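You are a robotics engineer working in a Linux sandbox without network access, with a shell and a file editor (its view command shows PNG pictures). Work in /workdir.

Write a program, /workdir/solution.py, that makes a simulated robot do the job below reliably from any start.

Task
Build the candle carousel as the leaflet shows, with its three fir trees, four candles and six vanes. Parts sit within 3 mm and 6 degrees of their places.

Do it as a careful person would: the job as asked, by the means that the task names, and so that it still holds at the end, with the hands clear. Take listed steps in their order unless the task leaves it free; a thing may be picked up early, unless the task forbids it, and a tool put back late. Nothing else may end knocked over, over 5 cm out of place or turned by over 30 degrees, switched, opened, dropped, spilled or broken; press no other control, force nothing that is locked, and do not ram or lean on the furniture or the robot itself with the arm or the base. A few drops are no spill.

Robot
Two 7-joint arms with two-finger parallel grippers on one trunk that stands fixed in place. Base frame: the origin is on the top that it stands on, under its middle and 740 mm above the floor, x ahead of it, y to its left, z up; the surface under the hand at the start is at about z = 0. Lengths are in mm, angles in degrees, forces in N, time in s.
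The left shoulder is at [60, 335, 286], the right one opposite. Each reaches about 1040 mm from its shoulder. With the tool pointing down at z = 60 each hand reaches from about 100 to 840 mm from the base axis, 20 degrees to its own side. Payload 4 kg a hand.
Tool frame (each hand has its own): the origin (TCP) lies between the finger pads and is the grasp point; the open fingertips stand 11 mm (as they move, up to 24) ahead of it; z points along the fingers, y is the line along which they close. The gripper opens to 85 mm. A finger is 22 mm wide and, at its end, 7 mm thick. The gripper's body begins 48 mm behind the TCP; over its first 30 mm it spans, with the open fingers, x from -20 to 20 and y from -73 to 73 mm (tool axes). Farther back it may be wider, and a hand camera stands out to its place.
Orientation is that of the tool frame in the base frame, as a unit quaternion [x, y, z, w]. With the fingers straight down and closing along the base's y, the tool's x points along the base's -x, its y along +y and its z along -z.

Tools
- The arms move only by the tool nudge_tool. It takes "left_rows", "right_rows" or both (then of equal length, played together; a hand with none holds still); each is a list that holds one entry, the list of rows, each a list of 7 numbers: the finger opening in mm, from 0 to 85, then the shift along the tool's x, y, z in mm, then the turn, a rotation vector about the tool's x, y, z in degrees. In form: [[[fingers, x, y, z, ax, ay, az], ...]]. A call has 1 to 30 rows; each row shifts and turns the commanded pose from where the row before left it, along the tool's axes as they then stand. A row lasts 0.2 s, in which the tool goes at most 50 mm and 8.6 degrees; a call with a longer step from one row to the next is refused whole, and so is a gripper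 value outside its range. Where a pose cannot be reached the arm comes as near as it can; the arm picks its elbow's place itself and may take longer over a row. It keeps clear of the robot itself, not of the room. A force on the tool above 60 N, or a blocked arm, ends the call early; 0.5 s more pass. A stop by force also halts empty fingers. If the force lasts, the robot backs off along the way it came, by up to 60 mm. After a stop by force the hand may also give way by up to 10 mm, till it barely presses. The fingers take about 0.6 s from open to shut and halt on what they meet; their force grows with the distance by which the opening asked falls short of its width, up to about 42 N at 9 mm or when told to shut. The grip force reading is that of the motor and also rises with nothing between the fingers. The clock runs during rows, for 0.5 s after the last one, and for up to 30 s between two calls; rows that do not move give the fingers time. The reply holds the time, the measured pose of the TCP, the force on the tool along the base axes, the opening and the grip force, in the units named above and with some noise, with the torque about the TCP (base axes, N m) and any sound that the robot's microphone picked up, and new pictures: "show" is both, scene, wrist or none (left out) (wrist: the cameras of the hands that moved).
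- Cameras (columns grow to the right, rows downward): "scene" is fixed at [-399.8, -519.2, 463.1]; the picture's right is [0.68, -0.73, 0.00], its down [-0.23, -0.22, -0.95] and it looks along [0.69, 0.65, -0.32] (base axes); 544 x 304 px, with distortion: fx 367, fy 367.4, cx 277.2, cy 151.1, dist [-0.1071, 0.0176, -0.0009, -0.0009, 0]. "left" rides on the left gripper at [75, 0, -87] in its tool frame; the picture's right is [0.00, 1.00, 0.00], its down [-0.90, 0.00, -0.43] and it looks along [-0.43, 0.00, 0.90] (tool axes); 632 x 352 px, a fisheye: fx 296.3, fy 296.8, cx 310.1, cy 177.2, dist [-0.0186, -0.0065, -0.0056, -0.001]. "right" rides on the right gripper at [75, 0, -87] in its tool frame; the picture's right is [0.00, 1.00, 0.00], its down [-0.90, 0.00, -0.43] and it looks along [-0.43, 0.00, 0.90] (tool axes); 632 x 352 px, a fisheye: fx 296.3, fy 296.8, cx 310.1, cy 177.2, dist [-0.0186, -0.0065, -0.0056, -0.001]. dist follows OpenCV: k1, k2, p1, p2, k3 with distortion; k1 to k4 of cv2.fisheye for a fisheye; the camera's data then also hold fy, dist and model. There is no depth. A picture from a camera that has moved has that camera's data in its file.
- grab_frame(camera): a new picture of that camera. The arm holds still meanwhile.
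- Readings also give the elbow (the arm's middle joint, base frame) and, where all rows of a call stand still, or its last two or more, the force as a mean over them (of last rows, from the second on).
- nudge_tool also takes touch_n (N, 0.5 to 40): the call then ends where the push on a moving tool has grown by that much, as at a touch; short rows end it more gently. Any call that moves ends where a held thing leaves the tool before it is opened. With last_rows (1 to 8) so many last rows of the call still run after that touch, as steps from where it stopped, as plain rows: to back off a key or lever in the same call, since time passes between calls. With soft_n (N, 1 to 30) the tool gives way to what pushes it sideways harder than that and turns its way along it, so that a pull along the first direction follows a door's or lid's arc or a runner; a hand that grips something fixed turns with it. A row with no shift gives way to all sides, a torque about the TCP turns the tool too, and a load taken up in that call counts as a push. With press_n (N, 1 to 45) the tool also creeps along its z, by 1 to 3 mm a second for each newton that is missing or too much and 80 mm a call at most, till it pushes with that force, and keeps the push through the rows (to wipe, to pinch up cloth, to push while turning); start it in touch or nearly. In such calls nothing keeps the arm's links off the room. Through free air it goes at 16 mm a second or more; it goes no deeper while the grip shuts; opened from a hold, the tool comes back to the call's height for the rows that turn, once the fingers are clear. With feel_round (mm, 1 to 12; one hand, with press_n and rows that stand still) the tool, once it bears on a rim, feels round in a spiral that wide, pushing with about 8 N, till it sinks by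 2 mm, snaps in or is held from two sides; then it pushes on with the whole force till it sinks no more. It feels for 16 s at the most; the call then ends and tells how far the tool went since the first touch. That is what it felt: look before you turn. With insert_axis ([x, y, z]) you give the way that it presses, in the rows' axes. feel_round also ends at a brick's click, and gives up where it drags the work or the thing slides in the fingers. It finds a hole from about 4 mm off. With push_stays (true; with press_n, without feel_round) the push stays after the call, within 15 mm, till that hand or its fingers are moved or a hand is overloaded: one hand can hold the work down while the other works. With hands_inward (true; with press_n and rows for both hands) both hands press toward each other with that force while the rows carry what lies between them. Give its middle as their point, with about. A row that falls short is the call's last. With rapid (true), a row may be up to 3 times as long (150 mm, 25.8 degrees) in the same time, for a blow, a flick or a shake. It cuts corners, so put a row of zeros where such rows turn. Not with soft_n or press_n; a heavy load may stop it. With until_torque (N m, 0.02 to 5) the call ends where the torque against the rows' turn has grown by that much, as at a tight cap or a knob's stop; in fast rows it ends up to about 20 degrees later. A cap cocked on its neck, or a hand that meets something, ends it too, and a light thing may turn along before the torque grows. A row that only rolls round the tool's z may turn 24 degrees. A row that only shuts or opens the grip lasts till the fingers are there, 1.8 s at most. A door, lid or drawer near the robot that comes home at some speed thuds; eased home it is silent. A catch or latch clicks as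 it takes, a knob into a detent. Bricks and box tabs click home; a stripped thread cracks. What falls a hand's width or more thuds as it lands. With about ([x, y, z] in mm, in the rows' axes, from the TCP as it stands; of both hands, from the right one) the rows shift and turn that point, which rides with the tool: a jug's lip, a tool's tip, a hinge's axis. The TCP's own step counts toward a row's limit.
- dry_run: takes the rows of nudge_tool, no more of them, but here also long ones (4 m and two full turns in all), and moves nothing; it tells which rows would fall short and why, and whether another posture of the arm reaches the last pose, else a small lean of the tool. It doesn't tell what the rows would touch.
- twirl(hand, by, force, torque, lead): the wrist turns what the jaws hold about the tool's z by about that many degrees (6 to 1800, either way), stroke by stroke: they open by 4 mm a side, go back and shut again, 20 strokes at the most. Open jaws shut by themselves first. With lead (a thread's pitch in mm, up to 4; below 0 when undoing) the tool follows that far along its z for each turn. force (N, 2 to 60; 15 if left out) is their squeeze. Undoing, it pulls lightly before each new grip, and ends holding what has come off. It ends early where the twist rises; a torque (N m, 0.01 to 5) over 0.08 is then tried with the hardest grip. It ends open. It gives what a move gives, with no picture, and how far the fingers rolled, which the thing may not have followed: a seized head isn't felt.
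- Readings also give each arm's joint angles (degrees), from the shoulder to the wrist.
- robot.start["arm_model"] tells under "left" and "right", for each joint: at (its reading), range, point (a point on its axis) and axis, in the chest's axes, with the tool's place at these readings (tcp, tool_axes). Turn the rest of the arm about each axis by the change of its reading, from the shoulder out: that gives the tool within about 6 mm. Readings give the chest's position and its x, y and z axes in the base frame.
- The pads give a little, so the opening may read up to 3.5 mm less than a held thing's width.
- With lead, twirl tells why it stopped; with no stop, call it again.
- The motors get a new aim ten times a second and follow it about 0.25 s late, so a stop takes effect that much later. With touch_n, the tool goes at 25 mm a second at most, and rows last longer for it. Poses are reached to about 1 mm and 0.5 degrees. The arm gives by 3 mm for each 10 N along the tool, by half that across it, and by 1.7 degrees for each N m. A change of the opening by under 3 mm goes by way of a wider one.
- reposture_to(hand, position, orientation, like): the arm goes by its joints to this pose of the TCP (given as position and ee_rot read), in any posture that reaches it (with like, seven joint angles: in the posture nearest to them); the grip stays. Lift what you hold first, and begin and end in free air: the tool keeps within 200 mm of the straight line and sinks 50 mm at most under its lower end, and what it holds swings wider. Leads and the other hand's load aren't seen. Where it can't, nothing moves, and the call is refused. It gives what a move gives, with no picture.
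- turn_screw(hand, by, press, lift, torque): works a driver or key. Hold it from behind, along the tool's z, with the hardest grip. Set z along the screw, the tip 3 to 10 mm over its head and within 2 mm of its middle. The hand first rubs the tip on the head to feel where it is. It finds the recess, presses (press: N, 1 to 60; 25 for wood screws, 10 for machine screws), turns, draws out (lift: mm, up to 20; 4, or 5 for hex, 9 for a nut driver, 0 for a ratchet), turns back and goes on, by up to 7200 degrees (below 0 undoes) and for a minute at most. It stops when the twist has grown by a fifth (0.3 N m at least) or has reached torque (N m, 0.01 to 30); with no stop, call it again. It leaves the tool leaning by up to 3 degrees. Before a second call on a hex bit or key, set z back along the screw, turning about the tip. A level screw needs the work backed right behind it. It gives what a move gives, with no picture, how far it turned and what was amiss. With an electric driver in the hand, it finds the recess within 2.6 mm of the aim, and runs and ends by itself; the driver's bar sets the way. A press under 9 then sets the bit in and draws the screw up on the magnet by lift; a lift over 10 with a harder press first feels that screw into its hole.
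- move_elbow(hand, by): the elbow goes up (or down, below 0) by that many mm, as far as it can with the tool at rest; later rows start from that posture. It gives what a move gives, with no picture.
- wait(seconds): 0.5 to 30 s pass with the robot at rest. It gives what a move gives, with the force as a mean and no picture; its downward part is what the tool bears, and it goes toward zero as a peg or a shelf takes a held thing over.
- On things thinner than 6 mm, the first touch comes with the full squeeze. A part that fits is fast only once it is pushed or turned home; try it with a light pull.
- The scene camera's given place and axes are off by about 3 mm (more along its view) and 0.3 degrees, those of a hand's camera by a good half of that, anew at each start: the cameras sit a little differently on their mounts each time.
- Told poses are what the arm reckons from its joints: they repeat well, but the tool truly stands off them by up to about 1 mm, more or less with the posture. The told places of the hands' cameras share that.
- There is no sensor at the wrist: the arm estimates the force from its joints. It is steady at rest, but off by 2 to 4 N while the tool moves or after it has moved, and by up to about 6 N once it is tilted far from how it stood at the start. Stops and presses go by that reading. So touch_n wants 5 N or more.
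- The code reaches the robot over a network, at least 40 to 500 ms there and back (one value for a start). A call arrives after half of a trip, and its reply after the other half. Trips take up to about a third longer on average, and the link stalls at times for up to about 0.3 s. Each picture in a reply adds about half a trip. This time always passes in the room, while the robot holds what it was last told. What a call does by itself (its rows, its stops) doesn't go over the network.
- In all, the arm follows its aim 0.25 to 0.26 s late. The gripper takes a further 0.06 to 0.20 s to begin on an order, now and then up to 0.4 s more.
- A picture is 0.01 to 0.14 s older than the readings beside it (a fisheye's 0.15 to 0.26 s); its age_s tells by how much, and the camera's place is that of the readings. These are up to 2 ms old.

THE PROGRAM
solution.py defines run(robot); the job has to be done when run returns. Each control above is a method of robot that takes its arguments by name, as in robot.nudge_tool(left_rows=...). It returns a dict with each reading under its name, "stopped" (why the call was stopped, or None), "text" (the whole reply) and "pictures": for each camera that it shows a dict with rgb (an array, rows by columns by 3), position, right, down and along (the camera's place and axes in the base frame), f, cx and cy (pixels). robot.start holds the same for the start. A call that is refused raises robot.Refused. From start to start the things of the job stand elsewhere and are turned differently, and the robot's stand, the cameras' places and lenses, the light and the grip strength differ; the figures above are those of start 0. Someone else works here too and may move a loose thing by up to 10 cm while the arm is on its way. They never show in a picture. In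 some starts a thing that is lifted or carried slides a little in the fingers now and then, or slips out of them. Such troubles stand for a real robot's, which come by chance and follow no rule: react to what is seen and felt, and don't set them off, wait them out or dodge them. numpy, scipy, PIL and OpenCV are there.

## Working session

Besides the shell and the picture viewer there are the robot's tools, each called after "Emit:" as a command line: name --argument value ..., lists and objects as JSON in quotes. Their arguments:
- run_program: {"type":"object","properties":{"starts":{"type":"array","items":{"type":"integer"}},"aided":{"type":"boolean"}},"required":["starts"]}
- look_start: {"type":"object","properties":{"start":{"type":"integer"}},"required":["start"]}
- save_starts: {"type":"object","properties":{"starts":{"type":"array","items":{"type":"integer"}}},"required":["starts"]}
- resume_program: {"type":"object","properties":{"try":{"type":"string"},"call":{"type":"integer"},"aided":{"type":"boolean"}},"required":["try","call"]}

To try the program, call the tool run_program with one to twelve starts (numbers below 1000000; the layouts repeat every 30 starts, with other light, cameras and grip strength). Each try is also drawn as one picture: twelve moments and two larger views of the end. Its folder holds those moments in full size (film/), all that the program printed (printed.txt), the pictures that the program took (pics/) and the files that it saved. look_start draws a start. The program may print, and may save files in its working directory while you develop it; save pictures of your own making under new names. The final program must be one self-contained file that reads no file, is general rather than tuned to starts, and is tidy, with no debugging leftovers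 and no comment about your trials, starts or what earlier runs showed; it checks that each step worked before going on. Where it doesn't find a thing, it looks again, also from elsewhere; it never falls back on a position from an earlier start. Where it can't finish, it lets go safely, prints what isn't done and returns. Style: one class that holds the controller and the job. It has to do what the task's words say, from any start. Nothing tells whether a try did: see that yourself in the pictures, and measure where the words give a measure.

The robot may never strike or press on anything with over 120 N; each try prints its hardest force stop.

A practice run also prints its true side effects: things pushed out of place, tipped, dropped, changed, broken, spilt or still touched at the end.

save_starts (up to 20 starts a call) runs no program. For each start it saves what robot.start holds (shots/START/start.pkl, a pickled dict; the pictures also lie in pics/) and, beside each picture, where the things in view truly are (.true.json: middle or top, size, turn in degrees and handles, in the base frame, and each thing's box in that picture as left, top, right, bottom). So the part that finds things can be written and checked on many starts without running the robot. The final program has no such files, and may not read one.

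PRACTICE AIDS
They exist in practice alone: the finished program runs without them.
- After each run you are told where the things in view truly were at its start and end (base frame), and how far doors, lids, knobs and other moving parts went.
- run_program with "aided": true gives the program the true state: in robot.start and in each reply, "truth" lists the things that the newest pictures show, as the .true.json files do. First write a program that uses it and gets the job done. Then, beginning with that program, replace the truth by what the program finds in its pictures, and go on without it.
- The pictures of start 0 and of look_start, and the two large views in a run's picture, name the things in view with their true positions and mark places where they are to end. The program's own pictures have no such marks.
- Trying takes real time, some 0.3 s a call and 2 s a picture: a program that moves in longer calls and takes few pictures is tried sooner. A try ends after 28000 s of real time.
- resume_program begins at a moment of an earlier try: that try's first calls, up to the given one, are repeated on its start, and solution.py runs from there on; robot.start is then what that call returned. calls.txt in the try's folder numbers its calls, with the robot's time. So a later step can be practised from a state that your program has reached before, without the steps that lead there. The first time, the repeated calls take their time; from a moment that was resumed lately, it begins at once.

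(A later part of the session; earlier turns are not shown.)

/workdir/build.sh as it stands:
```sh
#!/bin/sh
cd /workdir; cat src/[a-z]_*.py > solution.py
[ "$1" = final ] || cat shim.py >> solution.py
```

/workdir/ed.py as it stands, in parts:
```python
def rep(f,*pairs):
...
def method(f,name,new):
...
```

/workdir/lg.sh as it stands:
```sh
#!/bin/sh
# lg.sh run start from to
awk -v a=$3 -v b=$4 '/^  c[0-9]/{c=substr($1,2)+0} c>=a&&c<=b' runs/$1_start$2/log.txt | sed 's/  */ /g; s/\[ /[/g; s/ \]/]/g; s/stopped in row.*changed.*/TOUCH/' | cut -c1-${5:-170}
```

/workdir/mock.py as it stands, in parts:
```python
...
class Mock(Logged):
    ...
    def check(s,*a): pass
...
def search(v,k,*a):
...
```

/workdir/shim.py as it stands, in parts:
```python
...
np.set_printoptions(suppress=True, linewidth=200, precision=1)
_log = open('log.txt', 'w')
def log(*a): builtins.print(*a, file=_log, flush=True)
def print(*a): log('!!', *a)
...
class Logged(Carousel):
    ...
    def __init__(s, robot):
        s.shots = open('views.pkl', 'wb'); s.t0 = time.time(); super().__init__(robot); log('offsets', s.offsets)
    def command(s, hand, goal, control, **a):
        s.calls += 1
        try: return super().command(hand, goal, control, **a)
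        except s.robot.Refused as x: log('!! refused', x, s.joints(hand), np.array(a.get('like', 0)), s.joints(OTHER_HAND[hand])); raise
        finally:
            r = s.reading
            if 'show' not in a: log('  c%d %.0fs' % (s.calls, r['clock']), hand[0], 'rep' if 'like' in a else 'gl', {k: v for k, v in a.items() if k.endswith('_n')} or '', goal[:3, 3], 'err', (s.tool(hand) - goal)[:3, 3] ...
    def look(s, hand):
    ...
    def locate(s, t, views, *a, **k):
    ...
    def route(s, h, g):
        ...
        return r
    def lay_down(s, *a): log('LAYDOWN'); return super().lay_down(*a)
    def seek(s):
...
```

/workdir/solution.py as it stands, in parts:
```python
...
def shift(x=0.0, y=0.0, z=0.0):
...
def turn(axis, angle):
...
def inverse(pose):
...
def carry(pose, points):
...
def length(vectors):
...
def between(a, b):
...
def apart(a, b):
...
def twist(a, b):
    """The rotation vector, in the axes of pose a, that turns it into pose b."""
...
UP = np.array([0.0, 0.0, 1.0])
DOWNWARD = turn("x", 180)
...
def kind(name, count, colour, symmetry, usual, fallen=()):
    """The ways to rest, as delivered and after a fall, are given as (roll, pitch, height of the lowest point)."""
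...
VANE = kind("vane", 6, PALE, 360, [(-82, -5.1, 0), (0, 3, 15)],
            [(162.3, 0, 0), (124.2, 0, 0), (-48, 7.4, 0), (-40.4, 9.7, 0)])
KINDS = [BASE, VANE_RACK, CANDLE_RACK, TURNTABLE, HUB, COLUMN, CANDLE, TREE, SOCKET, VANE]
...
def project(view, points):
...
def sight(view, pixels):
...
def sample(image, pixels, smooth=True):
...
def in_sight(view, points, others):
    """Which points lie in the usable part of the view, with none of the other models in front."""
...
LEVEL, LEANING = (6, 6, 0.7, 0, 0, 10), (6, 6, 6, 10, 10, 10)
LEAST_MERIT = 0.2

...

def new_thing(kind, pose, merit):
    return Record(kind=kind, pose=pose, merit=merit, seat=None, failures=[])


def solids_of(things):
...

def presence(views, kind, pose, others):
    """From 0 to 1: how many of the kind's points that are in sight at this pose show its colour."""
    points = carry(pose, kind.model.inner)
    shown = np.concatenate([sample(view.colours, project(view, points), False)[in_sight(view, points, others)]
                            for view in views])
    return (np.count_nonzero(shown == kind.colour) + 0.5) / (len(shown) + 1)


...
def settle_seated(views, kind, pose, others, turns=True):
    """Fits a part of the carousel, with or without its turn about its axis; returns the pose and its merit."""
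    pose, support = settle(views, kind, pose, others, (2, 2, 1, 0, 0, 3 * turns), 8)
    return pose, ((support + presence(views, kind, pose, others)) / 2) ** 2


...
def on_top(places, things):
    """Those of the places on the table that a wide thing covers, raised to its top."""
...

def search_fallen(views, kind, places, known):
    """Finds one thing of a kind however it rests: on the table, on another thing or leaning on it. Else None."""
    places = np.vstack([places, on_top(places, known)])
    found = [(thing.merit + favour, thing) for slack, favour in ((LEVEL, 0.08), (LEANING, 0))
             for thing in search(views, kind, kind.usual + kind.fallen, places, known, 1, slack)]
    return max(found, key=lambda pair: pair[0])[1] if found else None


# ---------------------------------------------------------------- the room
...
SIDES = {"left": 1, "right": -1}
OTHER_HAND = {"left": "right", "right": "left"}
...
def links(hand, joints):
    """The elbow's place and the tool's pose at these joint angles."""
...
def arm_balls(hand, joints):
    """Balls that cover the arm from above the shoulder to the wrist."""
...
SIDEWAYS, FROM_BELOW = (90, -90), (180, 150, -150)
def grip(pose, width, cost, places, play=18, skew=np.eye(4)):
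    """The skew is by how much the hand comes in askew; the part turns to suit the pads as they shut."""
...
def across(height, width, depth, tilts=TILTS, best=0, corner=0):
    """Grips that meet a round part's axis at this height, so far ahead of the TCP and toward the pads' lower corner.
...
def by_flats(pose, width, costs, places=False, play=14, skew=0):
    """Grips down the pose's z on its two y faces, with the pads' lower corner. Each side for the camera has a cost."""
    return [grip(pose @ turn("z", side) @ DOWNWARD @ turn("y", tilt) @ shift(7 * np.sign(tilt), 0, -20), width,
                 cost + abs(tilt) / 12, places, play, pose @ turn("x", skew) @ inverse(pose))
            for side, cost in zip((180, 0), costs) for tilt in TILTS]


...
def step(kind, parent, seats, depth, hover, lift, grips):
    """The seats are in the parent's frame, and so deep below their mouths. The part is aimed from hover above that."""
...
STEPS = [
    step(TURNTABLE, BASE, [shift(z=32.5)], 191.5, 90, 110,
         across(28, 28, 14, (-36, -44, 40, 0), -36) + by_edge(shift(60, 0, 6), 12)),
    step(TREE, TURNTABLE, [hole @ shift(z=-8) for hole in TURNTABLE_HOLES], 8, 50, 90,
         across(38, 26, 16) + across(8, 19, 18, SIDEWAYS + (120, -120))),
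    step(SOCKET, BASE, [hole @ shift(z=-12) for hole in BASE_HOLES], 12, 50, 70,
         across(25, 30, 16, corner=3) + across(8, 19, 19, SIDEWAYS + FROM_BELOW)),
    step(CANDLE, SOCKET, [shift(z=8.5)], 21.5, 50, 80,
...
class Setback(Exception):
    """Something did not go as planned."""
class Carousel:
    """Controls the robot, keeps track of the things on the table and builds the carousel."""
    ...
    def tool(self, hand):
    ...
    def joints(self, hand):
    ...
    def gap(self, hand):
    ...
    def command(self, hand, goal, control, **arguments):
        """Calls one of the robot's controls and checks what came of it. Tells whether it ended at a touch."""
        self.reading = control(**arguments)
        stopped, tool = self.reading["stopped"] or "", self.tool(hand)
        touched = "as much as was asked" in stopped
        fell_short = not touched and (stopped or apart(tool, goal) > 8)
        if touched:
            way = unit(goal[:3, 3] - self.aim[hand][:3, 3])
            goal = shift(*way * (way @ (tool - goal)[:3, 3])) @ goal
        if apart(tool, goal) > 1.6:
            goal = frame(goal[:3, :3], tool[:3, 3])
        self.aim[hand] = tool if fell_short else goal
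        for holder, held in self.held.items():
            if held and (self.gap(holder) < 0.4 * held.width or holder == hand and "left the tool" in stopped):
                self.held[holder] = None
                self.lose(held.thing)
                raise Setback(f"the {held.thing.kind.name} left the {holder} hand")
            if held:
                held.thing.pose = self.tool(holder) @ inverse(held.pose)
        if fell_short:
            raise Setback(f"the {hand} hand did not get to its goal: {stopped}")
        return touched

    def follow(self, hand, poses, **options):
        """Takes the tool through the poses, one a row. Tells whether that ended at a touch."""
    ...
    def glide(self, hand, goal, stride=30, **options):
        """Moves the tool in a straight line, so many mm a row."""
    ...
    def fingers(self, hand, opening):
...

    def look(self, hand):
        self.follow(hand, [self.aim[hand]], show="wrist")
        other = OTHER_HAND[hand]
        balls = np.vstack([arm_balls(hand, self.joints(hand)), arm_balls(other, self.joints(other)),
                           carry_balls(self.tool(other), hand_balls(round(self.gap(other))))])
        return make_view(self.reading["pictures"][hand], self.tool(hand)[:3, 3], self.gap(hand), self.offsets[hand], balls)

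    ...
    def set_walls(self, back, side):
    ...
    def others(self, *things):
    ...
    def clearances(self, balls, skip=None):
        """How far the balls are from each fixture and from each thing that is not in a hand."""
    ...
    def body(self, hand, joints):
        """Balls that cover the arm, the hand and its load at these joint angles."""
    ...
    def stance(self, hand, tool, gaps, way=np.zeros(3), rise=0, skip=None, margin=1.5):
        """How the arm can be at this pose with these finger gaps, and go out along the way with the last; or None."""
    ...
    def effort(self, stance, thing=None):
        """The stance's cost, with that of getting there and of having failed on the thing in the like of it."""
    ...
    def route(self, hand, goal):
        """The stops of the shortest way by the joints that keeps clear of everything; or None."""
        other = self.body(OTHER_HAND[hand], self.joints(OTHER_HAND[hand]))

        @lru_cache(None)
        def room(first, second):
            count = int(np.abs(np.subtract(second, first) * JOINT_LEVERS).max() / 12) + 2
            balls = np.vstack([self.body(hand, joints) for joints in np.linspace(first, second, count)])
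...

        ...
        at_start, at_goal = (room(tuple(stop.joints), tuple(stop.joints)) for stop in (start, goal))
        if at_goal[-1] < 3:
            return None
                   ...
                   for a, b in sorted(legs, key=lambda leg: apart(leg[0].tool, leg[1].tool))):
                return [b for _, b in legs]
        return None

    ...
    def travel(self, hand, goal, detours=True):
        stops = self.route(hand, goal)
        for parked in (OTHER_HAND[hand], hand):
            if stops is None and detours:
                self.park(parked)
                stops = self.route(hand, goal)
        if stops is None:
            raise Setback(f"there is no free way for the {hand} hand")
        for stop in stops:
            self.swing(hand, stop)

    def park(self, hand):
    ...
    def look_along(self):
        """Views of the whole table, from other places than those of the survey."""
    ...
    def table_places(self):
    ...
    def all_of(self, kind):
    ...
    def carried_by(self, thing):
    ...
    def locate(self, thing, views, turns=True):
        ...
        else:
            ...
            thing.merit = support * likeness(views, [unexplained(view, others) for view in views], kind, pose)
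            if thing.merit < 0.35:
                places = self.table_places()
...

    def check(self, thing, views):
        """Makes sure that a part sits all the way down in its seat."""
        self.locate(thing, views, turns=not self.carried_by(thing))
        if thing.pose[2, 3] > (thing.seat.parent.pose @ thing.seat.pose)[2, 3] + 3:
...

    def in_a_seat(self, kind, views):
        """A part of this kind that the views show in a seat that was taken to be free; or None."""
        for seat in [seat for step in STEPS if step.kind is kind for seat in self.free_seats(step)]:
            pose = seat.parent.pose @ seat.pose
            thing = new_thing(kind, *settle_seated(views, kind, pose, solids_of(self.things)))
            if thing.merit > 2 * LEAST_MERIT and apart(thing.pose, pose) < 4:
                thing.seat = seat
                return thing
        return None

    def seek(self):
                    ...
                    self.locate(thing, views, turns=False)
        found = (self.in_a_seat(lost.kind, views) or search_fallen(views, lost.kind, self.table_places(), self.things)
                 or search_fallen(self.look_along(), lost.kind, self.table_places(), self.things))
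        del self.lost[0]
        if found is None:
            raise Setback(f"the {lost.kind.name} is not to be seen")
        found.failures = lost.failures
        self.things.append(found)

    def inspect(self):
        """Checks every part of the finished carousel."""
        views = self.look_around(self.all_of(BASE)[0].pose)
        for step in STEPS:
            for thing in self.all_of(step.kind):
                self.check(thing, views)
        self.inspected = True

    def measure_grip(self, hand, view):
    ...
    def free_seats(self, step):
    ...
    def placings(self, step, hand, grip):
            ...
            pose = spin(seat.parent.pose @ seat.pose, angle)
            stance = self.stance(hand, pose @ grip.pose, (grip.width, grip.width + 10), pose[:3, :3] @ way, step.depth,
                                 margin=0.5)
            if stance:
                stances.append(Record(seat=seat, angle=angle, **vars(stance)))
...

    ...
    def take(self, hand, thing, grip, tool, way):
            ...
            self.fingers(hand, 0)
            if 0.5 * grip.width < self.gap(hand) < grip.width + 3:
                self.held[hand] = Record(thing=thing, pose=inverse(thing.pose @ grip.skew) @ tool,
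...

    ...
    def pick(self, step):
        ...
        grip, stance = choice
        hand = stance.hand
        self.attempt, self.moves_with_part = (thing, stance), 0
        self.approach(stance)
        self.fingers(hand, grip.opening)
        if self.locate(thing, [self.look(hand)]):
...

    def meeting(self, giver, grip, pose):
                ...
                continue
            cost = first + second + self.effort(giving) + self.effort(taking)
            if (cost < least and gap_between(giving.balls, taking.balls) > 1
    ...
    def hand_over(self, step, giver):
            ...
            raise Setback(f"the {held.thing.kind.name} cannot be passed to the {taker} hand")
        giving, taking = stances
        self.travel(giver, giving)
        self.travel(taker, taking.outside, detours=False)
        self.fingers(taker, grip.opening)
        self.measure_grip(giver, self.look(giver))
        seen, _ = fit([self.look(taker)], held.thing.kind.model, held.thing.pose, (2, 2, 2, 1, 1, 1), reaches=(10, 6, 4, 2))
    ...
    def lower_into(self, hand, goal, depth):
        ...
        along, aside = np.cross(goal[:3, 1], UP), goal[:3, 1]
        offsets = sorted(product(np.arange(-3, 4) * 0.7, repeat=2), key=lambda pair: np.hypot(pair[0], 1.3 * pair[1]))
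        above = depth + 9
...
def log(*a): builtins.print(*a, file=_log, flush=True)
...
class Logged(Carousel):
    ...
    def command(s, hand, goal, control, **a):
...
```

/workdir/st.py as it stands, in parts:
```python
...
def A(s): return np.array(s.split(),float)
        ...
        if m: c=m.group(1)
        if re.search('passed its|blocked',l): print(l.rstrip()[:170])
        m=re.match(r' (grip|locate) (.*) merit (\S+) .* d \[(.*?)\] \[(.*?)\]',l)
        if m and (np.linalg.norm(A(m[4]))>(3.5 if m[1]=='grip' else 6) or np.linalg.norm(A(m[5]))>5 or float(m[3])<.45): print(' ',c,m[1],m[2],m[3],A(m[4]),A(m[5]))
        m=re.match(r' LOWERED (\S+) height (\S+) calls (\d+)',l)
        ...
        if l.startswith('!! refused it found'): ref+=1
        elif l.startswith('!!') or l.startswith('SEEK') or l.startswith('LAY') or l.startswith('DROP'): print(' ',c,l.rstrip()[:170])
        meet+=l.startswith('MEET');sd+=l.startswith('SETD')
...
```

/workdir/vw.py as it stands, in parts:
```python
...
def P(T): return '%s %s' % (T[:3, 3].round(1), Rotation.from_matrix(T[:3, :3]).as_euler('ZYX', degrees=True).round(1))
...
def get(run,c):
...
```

View /workdir/v/a.png

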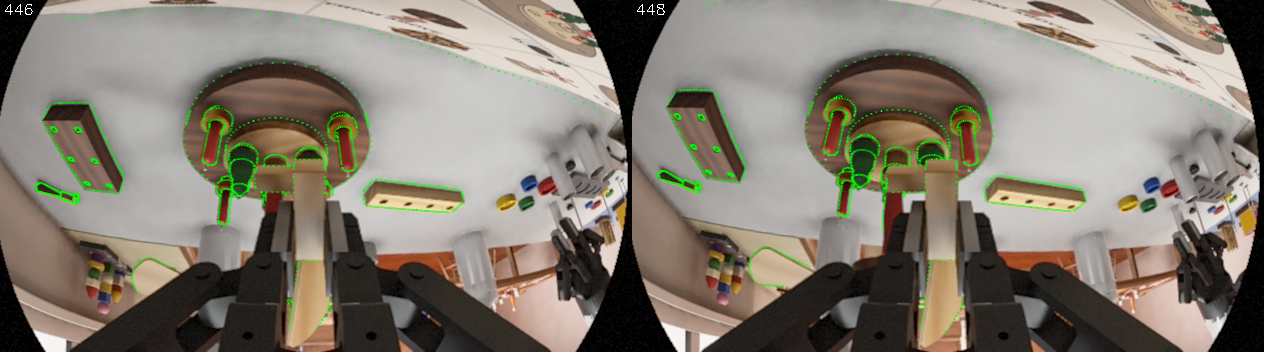

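```bash
cd /workdir && ./build.sh && cat >> solution.py <<'E'
def run(robot):
    c = Carousel(robot); rng = np.random.default_rng(1); c.set_walls(750, 1100)
    for h in SIDES: c.glide(h, shift(z=max(400 - c.aim[h][2, 3], 0)) @ c.aim[h])
    c.park('right'); h = 'left'; c.park(h)
    for i in range(40):
        while True:
            T = shift(rng.uniform(150, 550), rng.uniform(-50, 700), rng.uniform(350, 420)) @ turn('z', rng.uniform(0, 360)) @ turn('x', rng.uniform(0, 50) * (i % 2)) @ turn('z', rng.uniform(0, 360)) @ DOWNWARD
            st = c.stance(h, T, [85], margin=60)
            if not st: continue
            q = c.joints(h); path = np.linspace(q, st.joints, 200); tools = [links(h, j)[1] for j in path]
            if min(t[2, 3] for t in tools) > 320 and min(c.clearances(c.body(h, j)).min() for j in path[::10]) > 45: break
        rows = [tools[0]]
        for a, b in zip(tools[1:], tools[2:]):
            if apart(b, rows[-1]) > 35 or length(twist(b, rows[-1])) > 7: rows.append(a)
        t0 = c.reading['clock']
        try: c.follow(h, rows[1:] + [st.tool])
        except Setback as x: log(x)
        log(i, 'rows', len(rows), '%.1fs' % (c.reading['clock'] - t0), st.joints.round(), 'dev', (c.joints(h) - st.joints).round(), 'elb %.0f' % length(links(h, st.joints)[0] - c.reading[h + '_elbow']), 'err %.1f %.1f' % (apart(c.tool(h), st.tool), length(twist(c.tool(h), st.tool))))
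        if i < 20: c.command(h, st.tool, partial(robot.reposture_to, hand=h), like=st.joints.tolist(), position=st.tool[:3, 3].tolist(), orientation=Rotation.from_matrix(st.tool[:3, :3]).as_quat().tolist())
E
```

```text
(no output)
```

Emit:
run_program --starts '[26]' --aided true

```text
start 26: the program ran to its end; ended at 293 s after 73 calls; force stops 0; side effects: none; picture: runs/011_start26/film.png
truly, at the start (base frame, mm): carousel base middle [361.0, 547.0, 112.0], turned -88.0 degrees; carousel turntable middle [448.0, 339.0, 17.0], turned 100.0 degrees; wooden fir tree middle [190.0, 288.0, 35.0], turned -10.0 degrees; wooden fir tree middle [492.0, 208.0, 35.0], turned 97.0 degrees; wooden fir tree middle [499.0, 115.0, 35.0], turned 25.0 degrees; brass candle socket middle [144.0, 478.0, 15.0], turned 3.0 degrees; small red candle middle [310.0, 379.0, 47.0], turned -84.0 degrees; brass candle socket middle [174.0, 412.0, 15.0], turned -60.0 degrees; small red candle middle [316.0, 329.0, 47.0], turned -84.0 degrees; brass candle socket middle [584.0, 240.0, 15.0], turned -107.0 degrees; small red candle middle [321.0, 279.0, 47.0], turned -84.0 degrees; brass candle socket middle [394.0, 147.0, 15.0], turned -51.0 degrees; small red candle middle [327.0, 229.0, 47.0], turned -84.0 degrees; turned column middle [500.0, 858.0, 55.0], turned 133.0 degrees; fan hub middle [634.0, 869.0, 21.0], turned 44.0 degrees; fan vane middle [146.0, 979.0, 11.0], turned 170.0 degrees
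truly, at the end (base frame, mm): carousel base middle [361.0, 547.0, 112.0], turned -88.0 degrees; carousel turntable middle [448.0, 339.0, 17.0], turned 100.0 degrees; wooden fir tree middle [190.0, 288.0, 35.0], turned -10.0 degrees; wooden fir tree middle [492.0, 208.0, 35.0], turned 97.0 degrees; wooden fir tree middle [499.0, 115.0, 35.0], turned 25.0 degrees; brass candle socket middle [144.0, 478.0, 15.0], turned 3.0 degrees; small red candle middle [310.0, 379.0, 47.0], turned -84.0 degrees; brass candle socket middle [174.0, 412.0, 15.0], turned -60.0 degrees; small red candle middle [316.0, 329.0, 47.0], turned -84.0 degrees; brass candle socket middle [584.0, 240.0, 15.0], turned -107.0 degrees; small red candle middle [321.0, 279.0, 47.0], turned -84.0 degrees; brass candle socket middle [394.0, 147.0, 15.0], turned -51.0 degrees; small red candle middle [327.0, 229.0, 47.0], turned -84.0 degrees; turned column middle [500.0, 858.0, 55.0], turned 133.0 degrees; fan hub middle [634.0, 869.0, 21.0], turned 44.0 degrees; fan vane middle [146.0, 979.0, 11.0], turned 170.0 degrees
```

```bash
cd /workdir && ./build.sh; sed 's/\. / /g; s/  */ /g' runs/011_start26/log.txt | cut -c1-150
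```

```text
0 rows 22 5.4s [-48 18 0 75 -0 87 -85.] dev [18 1 27 1 -8 1 8.] elb 37 err 0.6 0.2
1 rows 49 11.7s [ 30 30 0 64 30 110 131.] dev [-14 3 -28 -1 11 6 -9.] elb 62 err 0.5 0.4
2 rows 17 4.4s [-44 -1 0 96 0 85 95.] dev [26 -1 26 1 0 0 -0.] elb 10 err 0.3 0.2
3 rows 23 5.6s [ 28 3 0 91 -16 105 -124.] dev [-24 1 -26 -1 1 -1 -2.] elb 16 err 0.4 0.3
4 rows 15 4.0s [-19 27 0 57 -0 97 -70.] dev [ 8 -0 16 1 -7 0 6.] elb 22 err 0.8 0.2
5 rows 31 8.0s [66 5 0 93 31 76 38.] dev [-37 3 -43 -1 6 3 -6.] elb 39 err 0.6 0.2
6 rows 34 8.8s [ 29 8 0 79 0 93 -124.] dev [21 0 26 0 -4 0 5.] elb 18 err 0.5 0.3
7 rows 19 4.8s [ -66 -10 0 99 -8 85 -146.] dev [ 50 -5 37 1 10 -1 -14.] elb 83 err 0.6 0.1
8 rows 34 8.9s [ 62 15 0 72 -0 92 -63.] dev [-37 9 -61 -1 22 3 -19.] elb 113 err 0.2 0.2
9 rows 25 5.9s [ -20 -19 0 104 6 91 -140.] dev [ 38 -3 21 1 9 3 -17.] elb 102 err 0.6 0.2
10 rows 29 6.8s [ 8 19 0 68 -0 93 12.] dev [ -8 1 -12 -1 4 1 -3.] elb 24 err 0.5 0.5
11 rows 29 6.7s [ 41 24 0 64 10 100 167.] dev [-22 5 -40 -1 16 4 -14.] elb 82 err 0.4 0.2
12 rows 40 9.8s [-36 -21 0 110 -0 91 -21.] dev [ 31 -2 16 1 7 1 -15.] elb 90 err 0.8 0.3
13 rows 16 4.2s [ 17 22 0 75 -32 90 30.] dev [-16 2 -25 -1 9 -4 -8.] elb 52 err 0.5 0.2
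14 rows 17 4.5s [-38 13 0 74 0 93 134.] dev [ 7 -0 10 0 -2 -0 3.] elb 7 err 0.9 0.3
15 rows 18 4.5s [ 43 -3 0 100 -14 90 -3.] dev [-31 0 -28 -1 -1 1 2.] elb 7 err 1.0 0.1
16 rows 19 4.8s [-23 30 0 48 0 102 139.] dev [ 6 0 14 0 -7 0 4.] elb 16 err 0.7 0.2
17 rows 8 2.6s [ -8 8 0 89 -10 85 146.] dev [-10 1 -12 -0 2 -0 -2.] elb 16 err 0.5 0.2
18 rows 16 4.2s [-36 6 0 88 -0 86 65.] dev [17 -0 19 1 -2 0 2.] elb 8 err 1.0 0.3
19 rows 19 4.8s [ 12 20 0 70 5 85 138.] dev [-18 3 -29 -1 11 2 -9.] elb 57 err 0.4 0.1
20 rows 13 3.6s [ 27 -18 0 110 -0 88 39.] dev [-12 -0 -7 0 -2 -0 5.] elb 22 err 1.0 0.3
21 rows 25 5.9s [-22 22 0 68 0 110 -68.] dev [11 0 18 0 -5 0 6.] elb 25 err 0.7 0.1
22 rows 29 6.7s [-65 12 0 76 0 93 158.] dev [-1 -0 -2 0 0 -0 -0.] elb 8 err 0.2 0.2
23 rows 12 3.4s [-42 9 0 109 -33 99 128.] dev [ -9 0 -10 -0 1 -1 -2.] elb 16 err 0.5 0.2
24 rows 26 6.2s [ 7 11 0 84 -0 85 -82.] dev [-5 0 -6 -0 1 0 -1.] elb 13 err 0.3 0.2
25 rows 7 2.3s [ 4 8 0 93 -36 56 -75.] dev [-8 0 -9 -0 1 -0 -1.] elb 14 err 0.7 0.2
26 rows 19 4.8s [-39 -1 0 99 -0 82 66.] dev [ 8 -0 8 0 -0 0 0.] elb 7 err 0.3 0.3
27 rows 14 3.9s [ 13 -4 0 108 -35 95 -8.] dev [-19 0 -18 -1 -0 1 2.] elb 4 err 0.9 0.2
28 rows 31 8.1s [ -4 23 30 64 -11 95 -163.] dev [-10 -2 -18 0 7 -1 -5.] elb 36 err 1.1 0.1
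29 rows 12 3.5s [-93 1 0 96 -27 81 -42.] dev [15 -0 16 0 -0 1 1.] elb 3 err 1.2 0.4
30 rows 50 11.9s [ 66 -6 0 101 0 84 116.] dev [-61 -3 -50 -1 -7 1 11.] elb 53 err 0.8 0.3
31 rows 22 5.4s [-18 0 0 108 26 29 47.] dev [-13 0 -13 -0 -0 -0 1.] elb 6 err 1.6 0.1
32 rows 16 4.1s [ 39 -19 0 112 -0 87 10.] dev [-54 -5 -29 -1 -12 3 28.] elb 143 err 1.3 0.4
33 rows 11 3.2s [ 70 -11 0 107 19 60 38.] dev [-67 -7 -45 -1 -26 -2 28.] elb 125 err 0.4 0.3
34 rows 50 11.8s [ -27 -2 0 99 0 83 -141.] dev [-51 1 -48 -1 -1 -0 3.] elb 8 err 1.8 0.2
35 rows 34 8.6s [ 48 -19 0 110 16 91 -14.] dev [-58 -5 -31 -1 -13 -4 29.] elb 150 err 1.0 0.2
36 rows 4 1.8s [ 32 -20 0 110 -0 90 -17.] dev [-46 -3 -24 -1 -9 2 23.] elb 120 err 0.6 0.1
37 rows 14 3.8s [ -5 -20 0 126 17 36 94.] dev [ 9 -0 6 -0 6 2 -6.] elb 28 err 0.3 0.3
38 rows 15 3.9s [-21 10 0 86 -0 85 25.] dev [10 0 13 0 -2 0 2.] elb 8 err 0.3 0.5
39 rows 6 2.4s [-45 21 0 68 -2 89 73.] dev [10 0 16 0 -6 1 5.] elb 20 err 0.6 0.2
```

```bash
cd /workdir && ./lg.sh 010 34 372 492 130 | grep -E 'PICK|PUT|MEET|!!|LAY| grip' | awk '!/ grip/ || ++n%2'; grep -h 'LOWERED vane' runs/009*/log.txt runs/010*/log.txt | awk '$6>4' | cut -c14- | tr '\n' ';'; ./lg.sh 010 31 459 497 110 | grep -E 'touch|grip|locate|PUT'
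```

```text
 grip vane merit 0.75 at [11.1 -0.1 43.3] d [-0.8 -0.1 -0.2] [0.1 -0.4 -0.1]
PUT vane left [417.6 46.1 225.9] [179.7 -0.4 179.9] cost 1.9
PICK vane [336.7 381. 15.6] left grip 0 [339.5 394.8 58.4] [-101.4 -3. 180.] cost 2.2 cpu 0.6
PUT vane left [398.5 79.5 226.2] [-120.7 -0.2 180.] cost 3.3
 grip vane merit 0.82 at [10.6 0.1 43.] d [-0.3 0. -0.1] [-0. -0.1 -0.1]
 grip vane merit 0.77 at [20.8 -21.2 19.6] d [-0.2 0.3 -0.4] [-0.1 0.4 0.3]
MEET left ['[481.1 -202.9 150.8] [90.4 45.2 -179.7]', '[481.4 -273.2 192.8] [-44.5 35.2 -149.6]'] cpu 4.4
 grip vane merit 0.90 at [-11.7 17.4 100.] d [0.8 -0.1 -0.] [0.2 1.6 -0.2]
MEET right ['[480.4 -271.2 194.3] [26.8 -23.9 -141.3]', '[480.7 -195.6 146.2] [88.3 44.4 178.8]'] cpu 2.2
 grip vane merit 0.86 at [12.5 -0. 39.9] d [0.5 -0. -1.6] [-0.4 0.1 0.]
MEET left ['[480.2 -197.1 145.1] [90.1 45. -180.]', '[480.1 -272.1 193.9] [27. -24.5 -140.9]'] cpu 1.4
 grip vane merit 0.85 at [-12. 17.6 100.3] d [0.5 0.1 0.3] [0.3 0.1 -0.6]
MEET right ['[479.8 -272. 194.2] [26.3 -23.8 -140.8]', '[480. -195.6 146.] [90.1 44.8 -179.9]'] cpu 1.4
 grip vane merit 0.74 at [12.2 -0.1 40.4] d [0.2 -0.1 -1.1] [-0.2 -0.9 -0.2]
MEET left ['[480.1 -197.2 145.3] [89.7 44.5 179.8]', '[480.1 -271.7 194.3] [27.1 -24.1 -141.4]'] cpu 1.3
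 grip vane merit 0.88 at [-12.5 17.4 100.3] d [-0. -0.1 0.3] [0.4 -0.2 -0.6]
MEET right ['[480.1 -272.1 194.3] [26.3 -23.8 -140.7]', '[479.9 -195.6 146.] [90.6 44.9 -179.6]'] cpu 1.3
 grip vane merit 0.79 at [12.1 0. 39.4] d [0.1 0. -2.1] [-0.5 0.4 -0.1]
MEET left ['[480.2 -196.9 144.5] [89.8 45.2 179.9]', '[480.1 -272.2 193.8] [27.1 -24.7 -140.8]'] cpu 1.4
 grip vane merit 0.85 at [-12.1 17.6 100.2] d [0.3 0.1 0.2] [0.3 0. -0.6]
LAYDOWN
 height -0.8 calls 6 off [ 0.2 -0. ]; height -0.3 calls 6 off [0.5 0.9]; height 0.1 calls 6 off [ 0.7 -1. ]; height -1.2 calls 24 off [ 0.5 -1.2]; height -0.4 calls 6 off [-0.  -0.7]; height -0.6 calls 6 off [ 1. -0.]; height -0.0 calls 6 off [ 0.4 -0.5]; height -1.6 calls 33 off [1.4 0.7]; height -0.5 calls 33 off [ 0.6 -0.1]; height -1.9 calls 27 off [1.3 0.5]; height -0.9 calls 6 off [-0.3  0.4]; height -0.2 calls 9 off [ 0.3 -0.5]; height -0.1 calls 9 off [ 0.1 -0. ]; height 0.4 calls 6 off [-0.3  0.6]; height 0.2 calls 6 off [-0.1 -0.4]; height -0.6 calls 6 off [0.3 0.1]; height -0.6 calls 33 off [ 1.9 -0.3]; height -0.2 calls 9 off [1.1 0.9]; grip vane merit 0.82 at [13.9 -0.4 41.4] d [1.9 -0.4 -0.1] [0.8 -1.5 -0.]
PUT vane right [375.4 -20.5 224.4] [88.1 -1.5 179.2] cost 3.4
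 grip vane merit 0.83 at [13.9 -0.4 41.4] d [0.1 -0. -0.] [-0. 0. -0.2]
 locate hub merit 0.84 [376.7 23. 176.9] [28.3 0. 0.] d [-0.4 0.6 0.] [0. 0. 0.2]
 c465 997s r gl {'touch_n': 7} [375.1 -19.8 232.9] err [0.7 0. 5.8] F [-0.4 -0.8 0.1] gap 11.9 TOUCH
 c468 1001s r gl {'touch_n': 7} [375.1 -19.1 232.9] err [0.7 -0.1 6.3] F [-0.3 -1.2 1.] gap 11.9 TOUCH
 c471 1004s r gl {'touch_n': 7} [375.1 -20.5 232.9] err [0.9 -0.4 4.6] F [-0.5 -0.5 -0.3] gap 11.9 TOUCH
 c474 1008s r gl {'touch_n': 7} [374.4 -19.8 232.9] err [0.3 -0.1 6.] F [-0.8 -1.6 1.] gap 11.9 TOUCH
 c477 1011s r gl {'touch_n': 7} [375.8 -19.9 232.9] err [1.2 0.3 6.1] F [-0.2 -1. 1.5] gap 11.9 TOUCH
 c480 1015s r gl {'touch_n': 7} [374.4 -19.1 232.9] err [1.1 0.2 6.2] F [-0.7 -1.1 0.6] gap 11.9 TOUCH
 c483 1018s r gl {'touch_n': 7} [375.8 -19.2 232.9] err [0.9 0.5 6.1] F [-0.3 -1.9 1.] gap 11.9 TOUCH
 c486 1022s r gl {'touch_n': 7} [374.4 -20.5 232.9] err [0.4 -0.1 5.2] F [-0.4 -2.1 -0.5] gap 11.9 TOUCH
 c489 1026s r gl {'touch_n': 7} [375.8 -20.6 232.9] err [0.9 0.3 5.7] F [-0.8 -1.4 0.8] gap 11.9 TOUCH
 c492 1029s r gl {'touch_n': 7} [375.2 -18.4 232.9] err [0. -0.6 6.2] F [-1.1 -0.8 0.8] gap 11.9 TOUCH
 c495 1033s r gl {'touch_n': 7} [375.1 -21.2 232.9] err [0. -0.1 -0.4] F [-0.9 -0.5 -0.2] gap 11.9 
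 c496 1035s r gl {'touch_n': 9} [375.1 -21.2 219.8] err [0.7 -0.1 3.] F [-1.3 -0.4 1.2] gap 11.9 TOUCH
```

```bash
cd /workdir && ./lg.sh 010 38 494 499 210; ./lg.sh 010 38 522 546 150 | grep -vE ' rep | look'; grep -h noroute runs/010*/log.txt | wc -l
```

```text
 c494 look l
 grip vane merit 0.87 at [-11.1 17.4 100.3] d [1.3 -0.1 0.3] [0.3 1.8 -0.5]
MEET left ['[228.4 32.9 98.7] [170.5 -68. -109.4]', '[197.1 -51. 105.1] [-117.9 5.4 145.8]'] cpu 5.8
 noroute left [39.8 58.2 -1.2 60.4 -48. 63.7 -109.8] [4.6 68.3 0. 126.3 -69.4 77.4 -145.4] [(0, -38), (13, -21), (16, -15), (17, -9), (18, -19), (19, -11), (20, -22), (21, -14), (22, 10), (23, -13), (24, -16), 
 c495 1078s r rep [484.4 -330. 732.3] err [-0.4 0.2 1.] F [-1.1 -2.7 -1.3] gap 30.0 dq 1
 noroute left [39.8 58.2 -1.2 60.4 -48. 63.7 -109.8] [4.6 68.3 0. 126.3 -69.4 77.4 -145.4] [(0, -38), (13, -21), (16, -15), (17, -9), (18, -19), (19, -11), (20, -22), (21, -14), (22, 10), (23, -13), (24, -16), 
 c496 1083s l rep [605.6 7.6 451.9] err [0.1 0. 0.2] F [-1.3 0.5 -1.] gap 3.0 dq 2
 c497 1087s l rep [484.4 330. 732.3] err [-0.2 0.3 0.2] F [-0.5 0.5 -4.6] gap 3.0 dq 1
 noroute left [0.7 -15. 0.5 70. 0.3 62. 0.] [4.6 68.3 0. 126.3 -69.4 77.4 -145.4] [(21, -5), (27, 19)] arm 447 goal 447
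!! Setback: there is no free way for the left hand
 c498 look l
 grip vane merit 0.83 at [-10.8 17.4 100.] d [0.3 -0. -0.3] [0.2 1. -0.1]
MEET left ['[479.6 -259.4 134.4] [-153.4 -23.4 -141.6]', '[479. -334.4 86.5] [-92.7 44. 178.1]'] cpu 4.8
 c499 1102s l rep [479.6 -259.4 134.4] err [-0.4 0.1 -0.2] F [-0.2 0.1 2.6] gap 3.0 dq 3
 c523 1150s l gl [368.5 389.1 100.4] err [-0.2 0.3 -0.3] F [0.9 -0.3 2.5] gap 22.8 
 locate vane merit 0.71 [369.6 421.5 3.5] [-148.9 -5.1 -82.] d [-1.6 -0.6 -0.1] [0.1 -1. 0.1]
 c525 1152s l gl [367.4 388.5 100.4] err [-0.5 -0.5 -0.3] F [0.9 -0.6 1.4] gap 22.8 
 c526 1156s l gl {'touch_n': 9} [367.4 388.5 30.4] err [0.3 -0.5 0.2] F [-0.4 -0.9 3.1] gap 22.8 
 c527 1157s l gl [367.4 388.5 30.4] err [0.7 -0.6 1.6] F [-1.3 -0.4 5.4] gap 14.1 
 c528 1158s l gl [368.1 387.9 102.] err [-0.4 -0.4 -1.2] F [-1. -0.8 1.6] gap 13.7 
 grip vane merit 0.57 at [23.7 -20.8 21.9] d [2.4 -0.2 -0.9] [-2.1 -10.2 0.9]
MEET left ['[427.5 -289.4 86.8] [10.9 48.5 144.]', '[377.7 -311.5 136.1] [-66.1 39.1 -133.7]'] cpu 8.5
 noroute left [2. 28.5 1.6 117.4 14.9 48.5 -42.2] [38.1 70.3 0. 53.6 -63.5 70.4 -34.3] [(0, 13), (3, 11), (12, -1), (13, -13), (14, 16), (16, 12), (19
 c536 1188s r gl [348.7 -353. 168.2] err [-0.3 -0. 0.4] F [-1.5 -3.1 -1.6] gap 24.7 
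 grip vane merit 0.64 at [24.1 -21.1 21.5] d [0.4 -0.2 -0.4] [-0.4 0.6 0.3]
 c539 1191s r gl [346. -353.1 163.4] err [0.1 0.6 -0.1] F [-2.4 -3.3 -1.6] gap 24.7 
 c540 1194s r gl {'touch_n': 9} [375. -311.6 131.3] err [-0.1 -0.3 0.] F [-1.2 -3.6 -1.3] gap 24.7 
 c541 1195s r gl [375. -311.6 131.3] err [-0.3 1. -0.4] F [-3.1 -0.7 -2.1] gap 3.0 
 c542 1196s l gl [427.5 -289.4 86.8] err [0. 0. -0.1] F [-0.2 -1.5 2.3] gap 30.0 
 c543 1197s l gl [456.5 -247.9 119.] err [-0.3 0.1 0.1] F [-1.5 -1.8 3.6] gap 30.0 
 grip vane merit 0.95 at [50.9 17.5 77.3] d [0.4 -0. -6.9] [0. -5. -0.2]
MEET right ['[449. -335.1 114.3] [24.2 -15.5 -149.3]', '[495.4 -269.4 95.2] [50.6 27.5 159.2]'] cpu 2.5
68
```

```bash
cd /workdir && python3 - <<'E'
from ed import *
method('i','swing','''
    def swing(self, hand, start, stop):
        """Takes the tool along the path on which all joints turn evenly from one stop to the next."""
        path = [links(hand, joints)[1] for joints in np.linspace(start.joints, stop.joints, 300)] + [stop.tool]
        poses = [self.aim[hand]]
        for pose, ahead in zip(path, path[1:]):
            if apart(poses[-1], ahead) > 32 or length(twist(poses[-1], ahead)) > 7:
                poses.append(pose)
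        self.follow(hand, poses[1:] + [stop.tool])
''')
rep('i','''        stops = self.route(hand, goal)
        for parked in (OTHER_HAND[hand], hand):
            if stops is None and detours:
                self.park(parked)
                stops = self.route(hand, goal)
        if stops is None:
            raise Setback(f"there is no free way for the {hand} hand")
        for stop in stops:
            self.swing(hand, stop)
''','''        legs = self.route(hand, goal)
        for parked in (OTHER_HAND[hand], hand):
            if legs is None and detours:
                self.park(parked)
                legs = self.route(hand, goal)
        if legs is None:
            raise Setback(f"there is no free way for the {hand} hand")
        for leg in legs:
            self.swing(hand, *leg)
''','return [b for _, b in legs]','return legs','The stops of the shortest way','The legs of the shortest way',
'if at_goal[-1] < 3:','if at_goal[-1] < 3 or at_goal.min() < -1:',
'''        self.attempt, self.moves_with_part = (thing, stance), 0
''','''        self.attempt, self.moves_with_part = (thing, stance), 0
        self.narrow(hand, grip.opening)
''','''        giving, taking = stances
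        self.travel(giver, giving)
''','''        giving, taking = stances
        self.attempt = held.thing, giving
        self.travel(giver, giving)
        self.narrow(taker, grip.opening)
''','self.effort(giving) +','self.effort(giving, held.thing) +',
'''    def look(self, hand):''','''    def narrow(self, hand, opening):
        self.fingers(hand, min(self.opening[hand], opening))

    def look(self, hand):''',
'''            if held and (self.gap(holder) < 0.4''','''            if held:
                held.thing.pose = self.tool(holder) @ inverse(held.pose)
            if held and (self.gap(holder) < 0.4''','''            if held:
                held.thing.pose = self.tool(holder) @ inverse(held.pose)
        if fell_short''','''        if fell_short''',
'self.gap(hand) < grip.width + 3:','self.gap(hand) < grip.opening - 4:',
'np.arange(-3, 4) * 0.7','np.arange(-3, 4) * 0.95',
'''            stance = self.stance(hand, pose @ grip.pose, (grip.width, grip.width + 10), pose[:3, :3] @ way, step.depth,
                                 margin=0.5)
''','''            stance = self.stance(hand, shift(z=1.5) @ pose @ grip.pose, (grip.width, grip.width + 10),
                                 pose[:3, :3] @ way, step.depth, margin=0.5)
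''','thing.merit > 2 * LEAST_MERIT','thing.merit > 1.4 * LEAST_MERIT',
'''        found = (self.in_a_seat(lost.kind, views) or search_fallen(views, lost.kind, self.table_places(), self.things)
                 or search_fallen(self.look_along(), lost.kind, self.table_places(), self.things))
        del self.lost[0]
        if found is None:
            raise Setback(f"the {lost.kind.name} is not to be seen")
        found.failures = lost.failures
        self.things.append(found)
''','''        found = self.in_a_seat(lost.kind, views) or search_fallen(views, lost.kind, self.table_places(), self.things)
        if not any(thing.seat or thing.merit > FAIR_MERIT for thing in found):
            found += search_fallen(self.look_along(), lost.kind, self.table_places(), self.things)
        del self.lost[0]
        if not found:
            raise Setback(f"the {lost.kind.name} is not to be seen")
        self.things.append(max(found, key=lambda thing: thing.merit))
        self.things[-1].failures = lost.failures
''','if thing.merit < 0.35:','if thing.merit < FAIR_MERIT:',
'''            for thing in self.all_of(step.kind):
                self.check(thing, views)
''','''            for thing in self.all_of(step.kind):
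                if len(colours_shown(views, step.kind, thing.pose, solids_of(self.others(thing)))) > 20:
                    self.locate(thing, views, turns=False)
''','"""Checks every part of the finished carousel."""','"""Checks each part of the finished carousel that is in sight."""',
'''        hand = stance.hand
        self.attempt, self''','''        hand = stance.hand
        self.attempt, self''')
method('i','in_a_seat','''
    def in_a_seat(self, kind, views):
        """The parts of this kind that the views show in seats that were taken to be free."""
        found = []
        for seat in [seat for step in STEPS if step.kind is kind for seat in self.free_seats(step)]:
            pose, merit = settle_seated(views, kind, seat.parent.pose @ seat.pose, solids_of(self.things))
            if merit > 1.4 * LEAST_MERIT and apart(pose, seat.parent.pose @ seat.pose) < 4:
                found.append(new_thing(kind, pose, merit, seat))
        return found
''')
rep('i','self.locate(thing, views, turns=not self.carried_by(thing))','self.locate(thing, views)')
rep('e','def new_thing(kind, pose, merit):','def new_thing(kind, pose, merit, seat=None):','seat=None, failures','seat=seat, failures','LEAST_MERIT = 0.2','LEAST_MERIT, FAIR_MERIT = 0.2, 0.35')
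method('e','presence','''
def colours_shown(views, kind, pose, others):
    """The colours at those of the kind's inner points that are in sight at this pose."""
    points = carry(pose, kind.model.inner)
    return np.concatenate([sample(view.colours, project(view, points), False)[in_sight(view, points, others)]
                           for view in views])
''')
rep('e','''    return pose, ((support + presence(views, kind, pose, others)) / 2) ** 2
''','''    matches = colours_shown(views, kind, pose, others) == kind.colour
    return pose, (support + (matches.sum() + 0.5) / (len(matches) + 1)) ** 2 / 4
''')
method('e','search_fallen','''
def search_fallen(views, kind, places, known):
    """The best thing of a kind that lies level on the table or on another thing, and the best that leans."""
    places = np.vstack([places, on_top(places, known)])
    level, leaning = (search(views, kind, kind.usual + kind.fallen, places, known, 1, slack)
                      for slack in (LEVEL, LEANING))
    return level + [new_thing(kind, thing.pose, 0.85 * thing.merit) for thing in leaning]
''')
rep('b','(-40.4, 9.7, 0)])','(-40.4, 9.7, 0), (0, -90, 0)])')
rep('h','across(8, 19, 18, SIDEWAYS + (120, -120))','across(3, 19, 18, SIDEWAYS + (120, -120))','across(8, 19, 19, SIDEWAYS + FROM_BELOW)','across(6, 19, 19, SIDEWAYS + FROM_BELOW)','shift(7 * np.sign(tilt), 0, -20)','shift(7 * np.sign(tilt), 0, -20.5)')
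rep('shim.py',"('dq %.0f' % abs(s.joints(hand) - a['like']).max()) if 'like' in a else '')","('!!arm %.0f' % m) if (m := s.clearances(arm_balls(hand, s.joints(hand))).min()) < 15 else '')",
'''    def lay_down(s''','''    def follow(s, h, poses, **o):
        if DROPS and s.held[h] and len(poses) > 3 and not o and s.rng.random() < DROPS.get(s.held[h].thing.kind.name, 0):
            n = s.held[h].thing.kind.name; DROPS[n] *= .3; super().follow(h, poses[:s.rng.integers(1, len(poses))]); log('DROP', n, P(s.held[h].thing.pose)); s.fingers(h, s.held[h].width + 10); s.fingers(h, 0)
        return super().follow(h, poses, **o)
    def lay_down(s''',"s.t0 = time.time();","s.t0 = time.time(); s.rng = np.random.default_rng(int(robot.start['pictures']['left']['rgb'].sum()));","_log = open","DROPS = {}\n_log = open")
rep('st.py',"passed its|blocked","passed its|blocked|!!arm","np.linalg.norm(A(m[5]))>5","np.linalg.norm(A(m[5])*(1,1,m[2]=='vane' or m[1]!='grip'))>5","        elif l.startswith('!!')","        elif l.startswith('SEEK') and ' got ' not in l: pass\n        elif l.startswith('!!') and seen.setdefault(l,[]).append(1) is None and len(seen[l])>3: pass\n        elif l.startswith('!!')","ref=0;","ref=0;seen={};")
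open('build.sh','a').write('''[ "$1" = drops ] && echo "DROPS.update(turntable=.15, tree=.12, socket=.1, candle=.1, column=.3, hub=.3, vane=.04)" >> solution.py
true
''')
E
./build.sh; (python3 mock.py 21 2>&1 | tail -5; grep -E '^!!|^END' /tmp/mock21/log.txt | tail -12) & python3 mock.py 8 2>&1 | tail -5;  grep -E '^!!|^END' /tmp/mock8/log.txt | tail; wait; python3 - <<'E'
from vw import *
for s in STEPS: print(s.kind.name,len(s.grips),[round(between(-g.pose[:3,2],UP)) for g in s.grips][:16])
E
```

```text
!! Setback: there is no free way for the right hand
!! Setback: there is no free way for the right hand
!! Setback: there is no free way for the right hand
!! Setback: there is no free way for the right hand
!! Setback: there is no free way for the right hand
!! Setback: there is no free way for the right hand
!! Setback: there is no free way for the right hand
!! Setback: there is no free way for the right hand
!! Not done: 1 x turntable, 3 x tree, 4 x socket, 4 x candle, 1 x column, 1 x hub, 6 x vane not in place.
END 163 s sim, 3 s real, 77 calls
!! Setback: there is no free way for the right hand
!! Setback: there is no free way for the right hand
!! Setback: there is no free way for the right hand
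!! Setback: there is no free way for the right hand
!! Setback: there is no free way for the right hand
!! Setback: there is no free way for the right hand
!! Setback: there is no free way for the right hand
!! Setback: there is no free way for the right hand
!! Setback: there is no free way for the right hand
!! Setback: there is no free way for the right hand
!! Not done: 2 x tree, 4 x socket, 4 x candle, 1 x column, 1 x hub, 6 x vane not in place.
END 100 s sim, 91 s real, 37 calls
turntable 6 [36, 44, 40, 0, 90, 90]
tree 11 [0, 20, 20, 36, 36, 50, 50, 90, 90, 120, 120]
socket 12 [0, 20, 20, 36, 36, 50, 50, 90, 90, 180, 150, 150]
candle 9 [0, 20, 20, 36, 36, 50, 50, 90, 90]
column 11 [0, 20, 20, 36, 36, 50, 50, 50, 50, 90, 90]
hub 9 [0, 20, 20, 36, 36, 50, 50, 90, 90]
vane 190 [0, 20, 20, 36, 36, 50, 50, 0, 20, 20, 36, 36, 50, 50, 0, 20]
```

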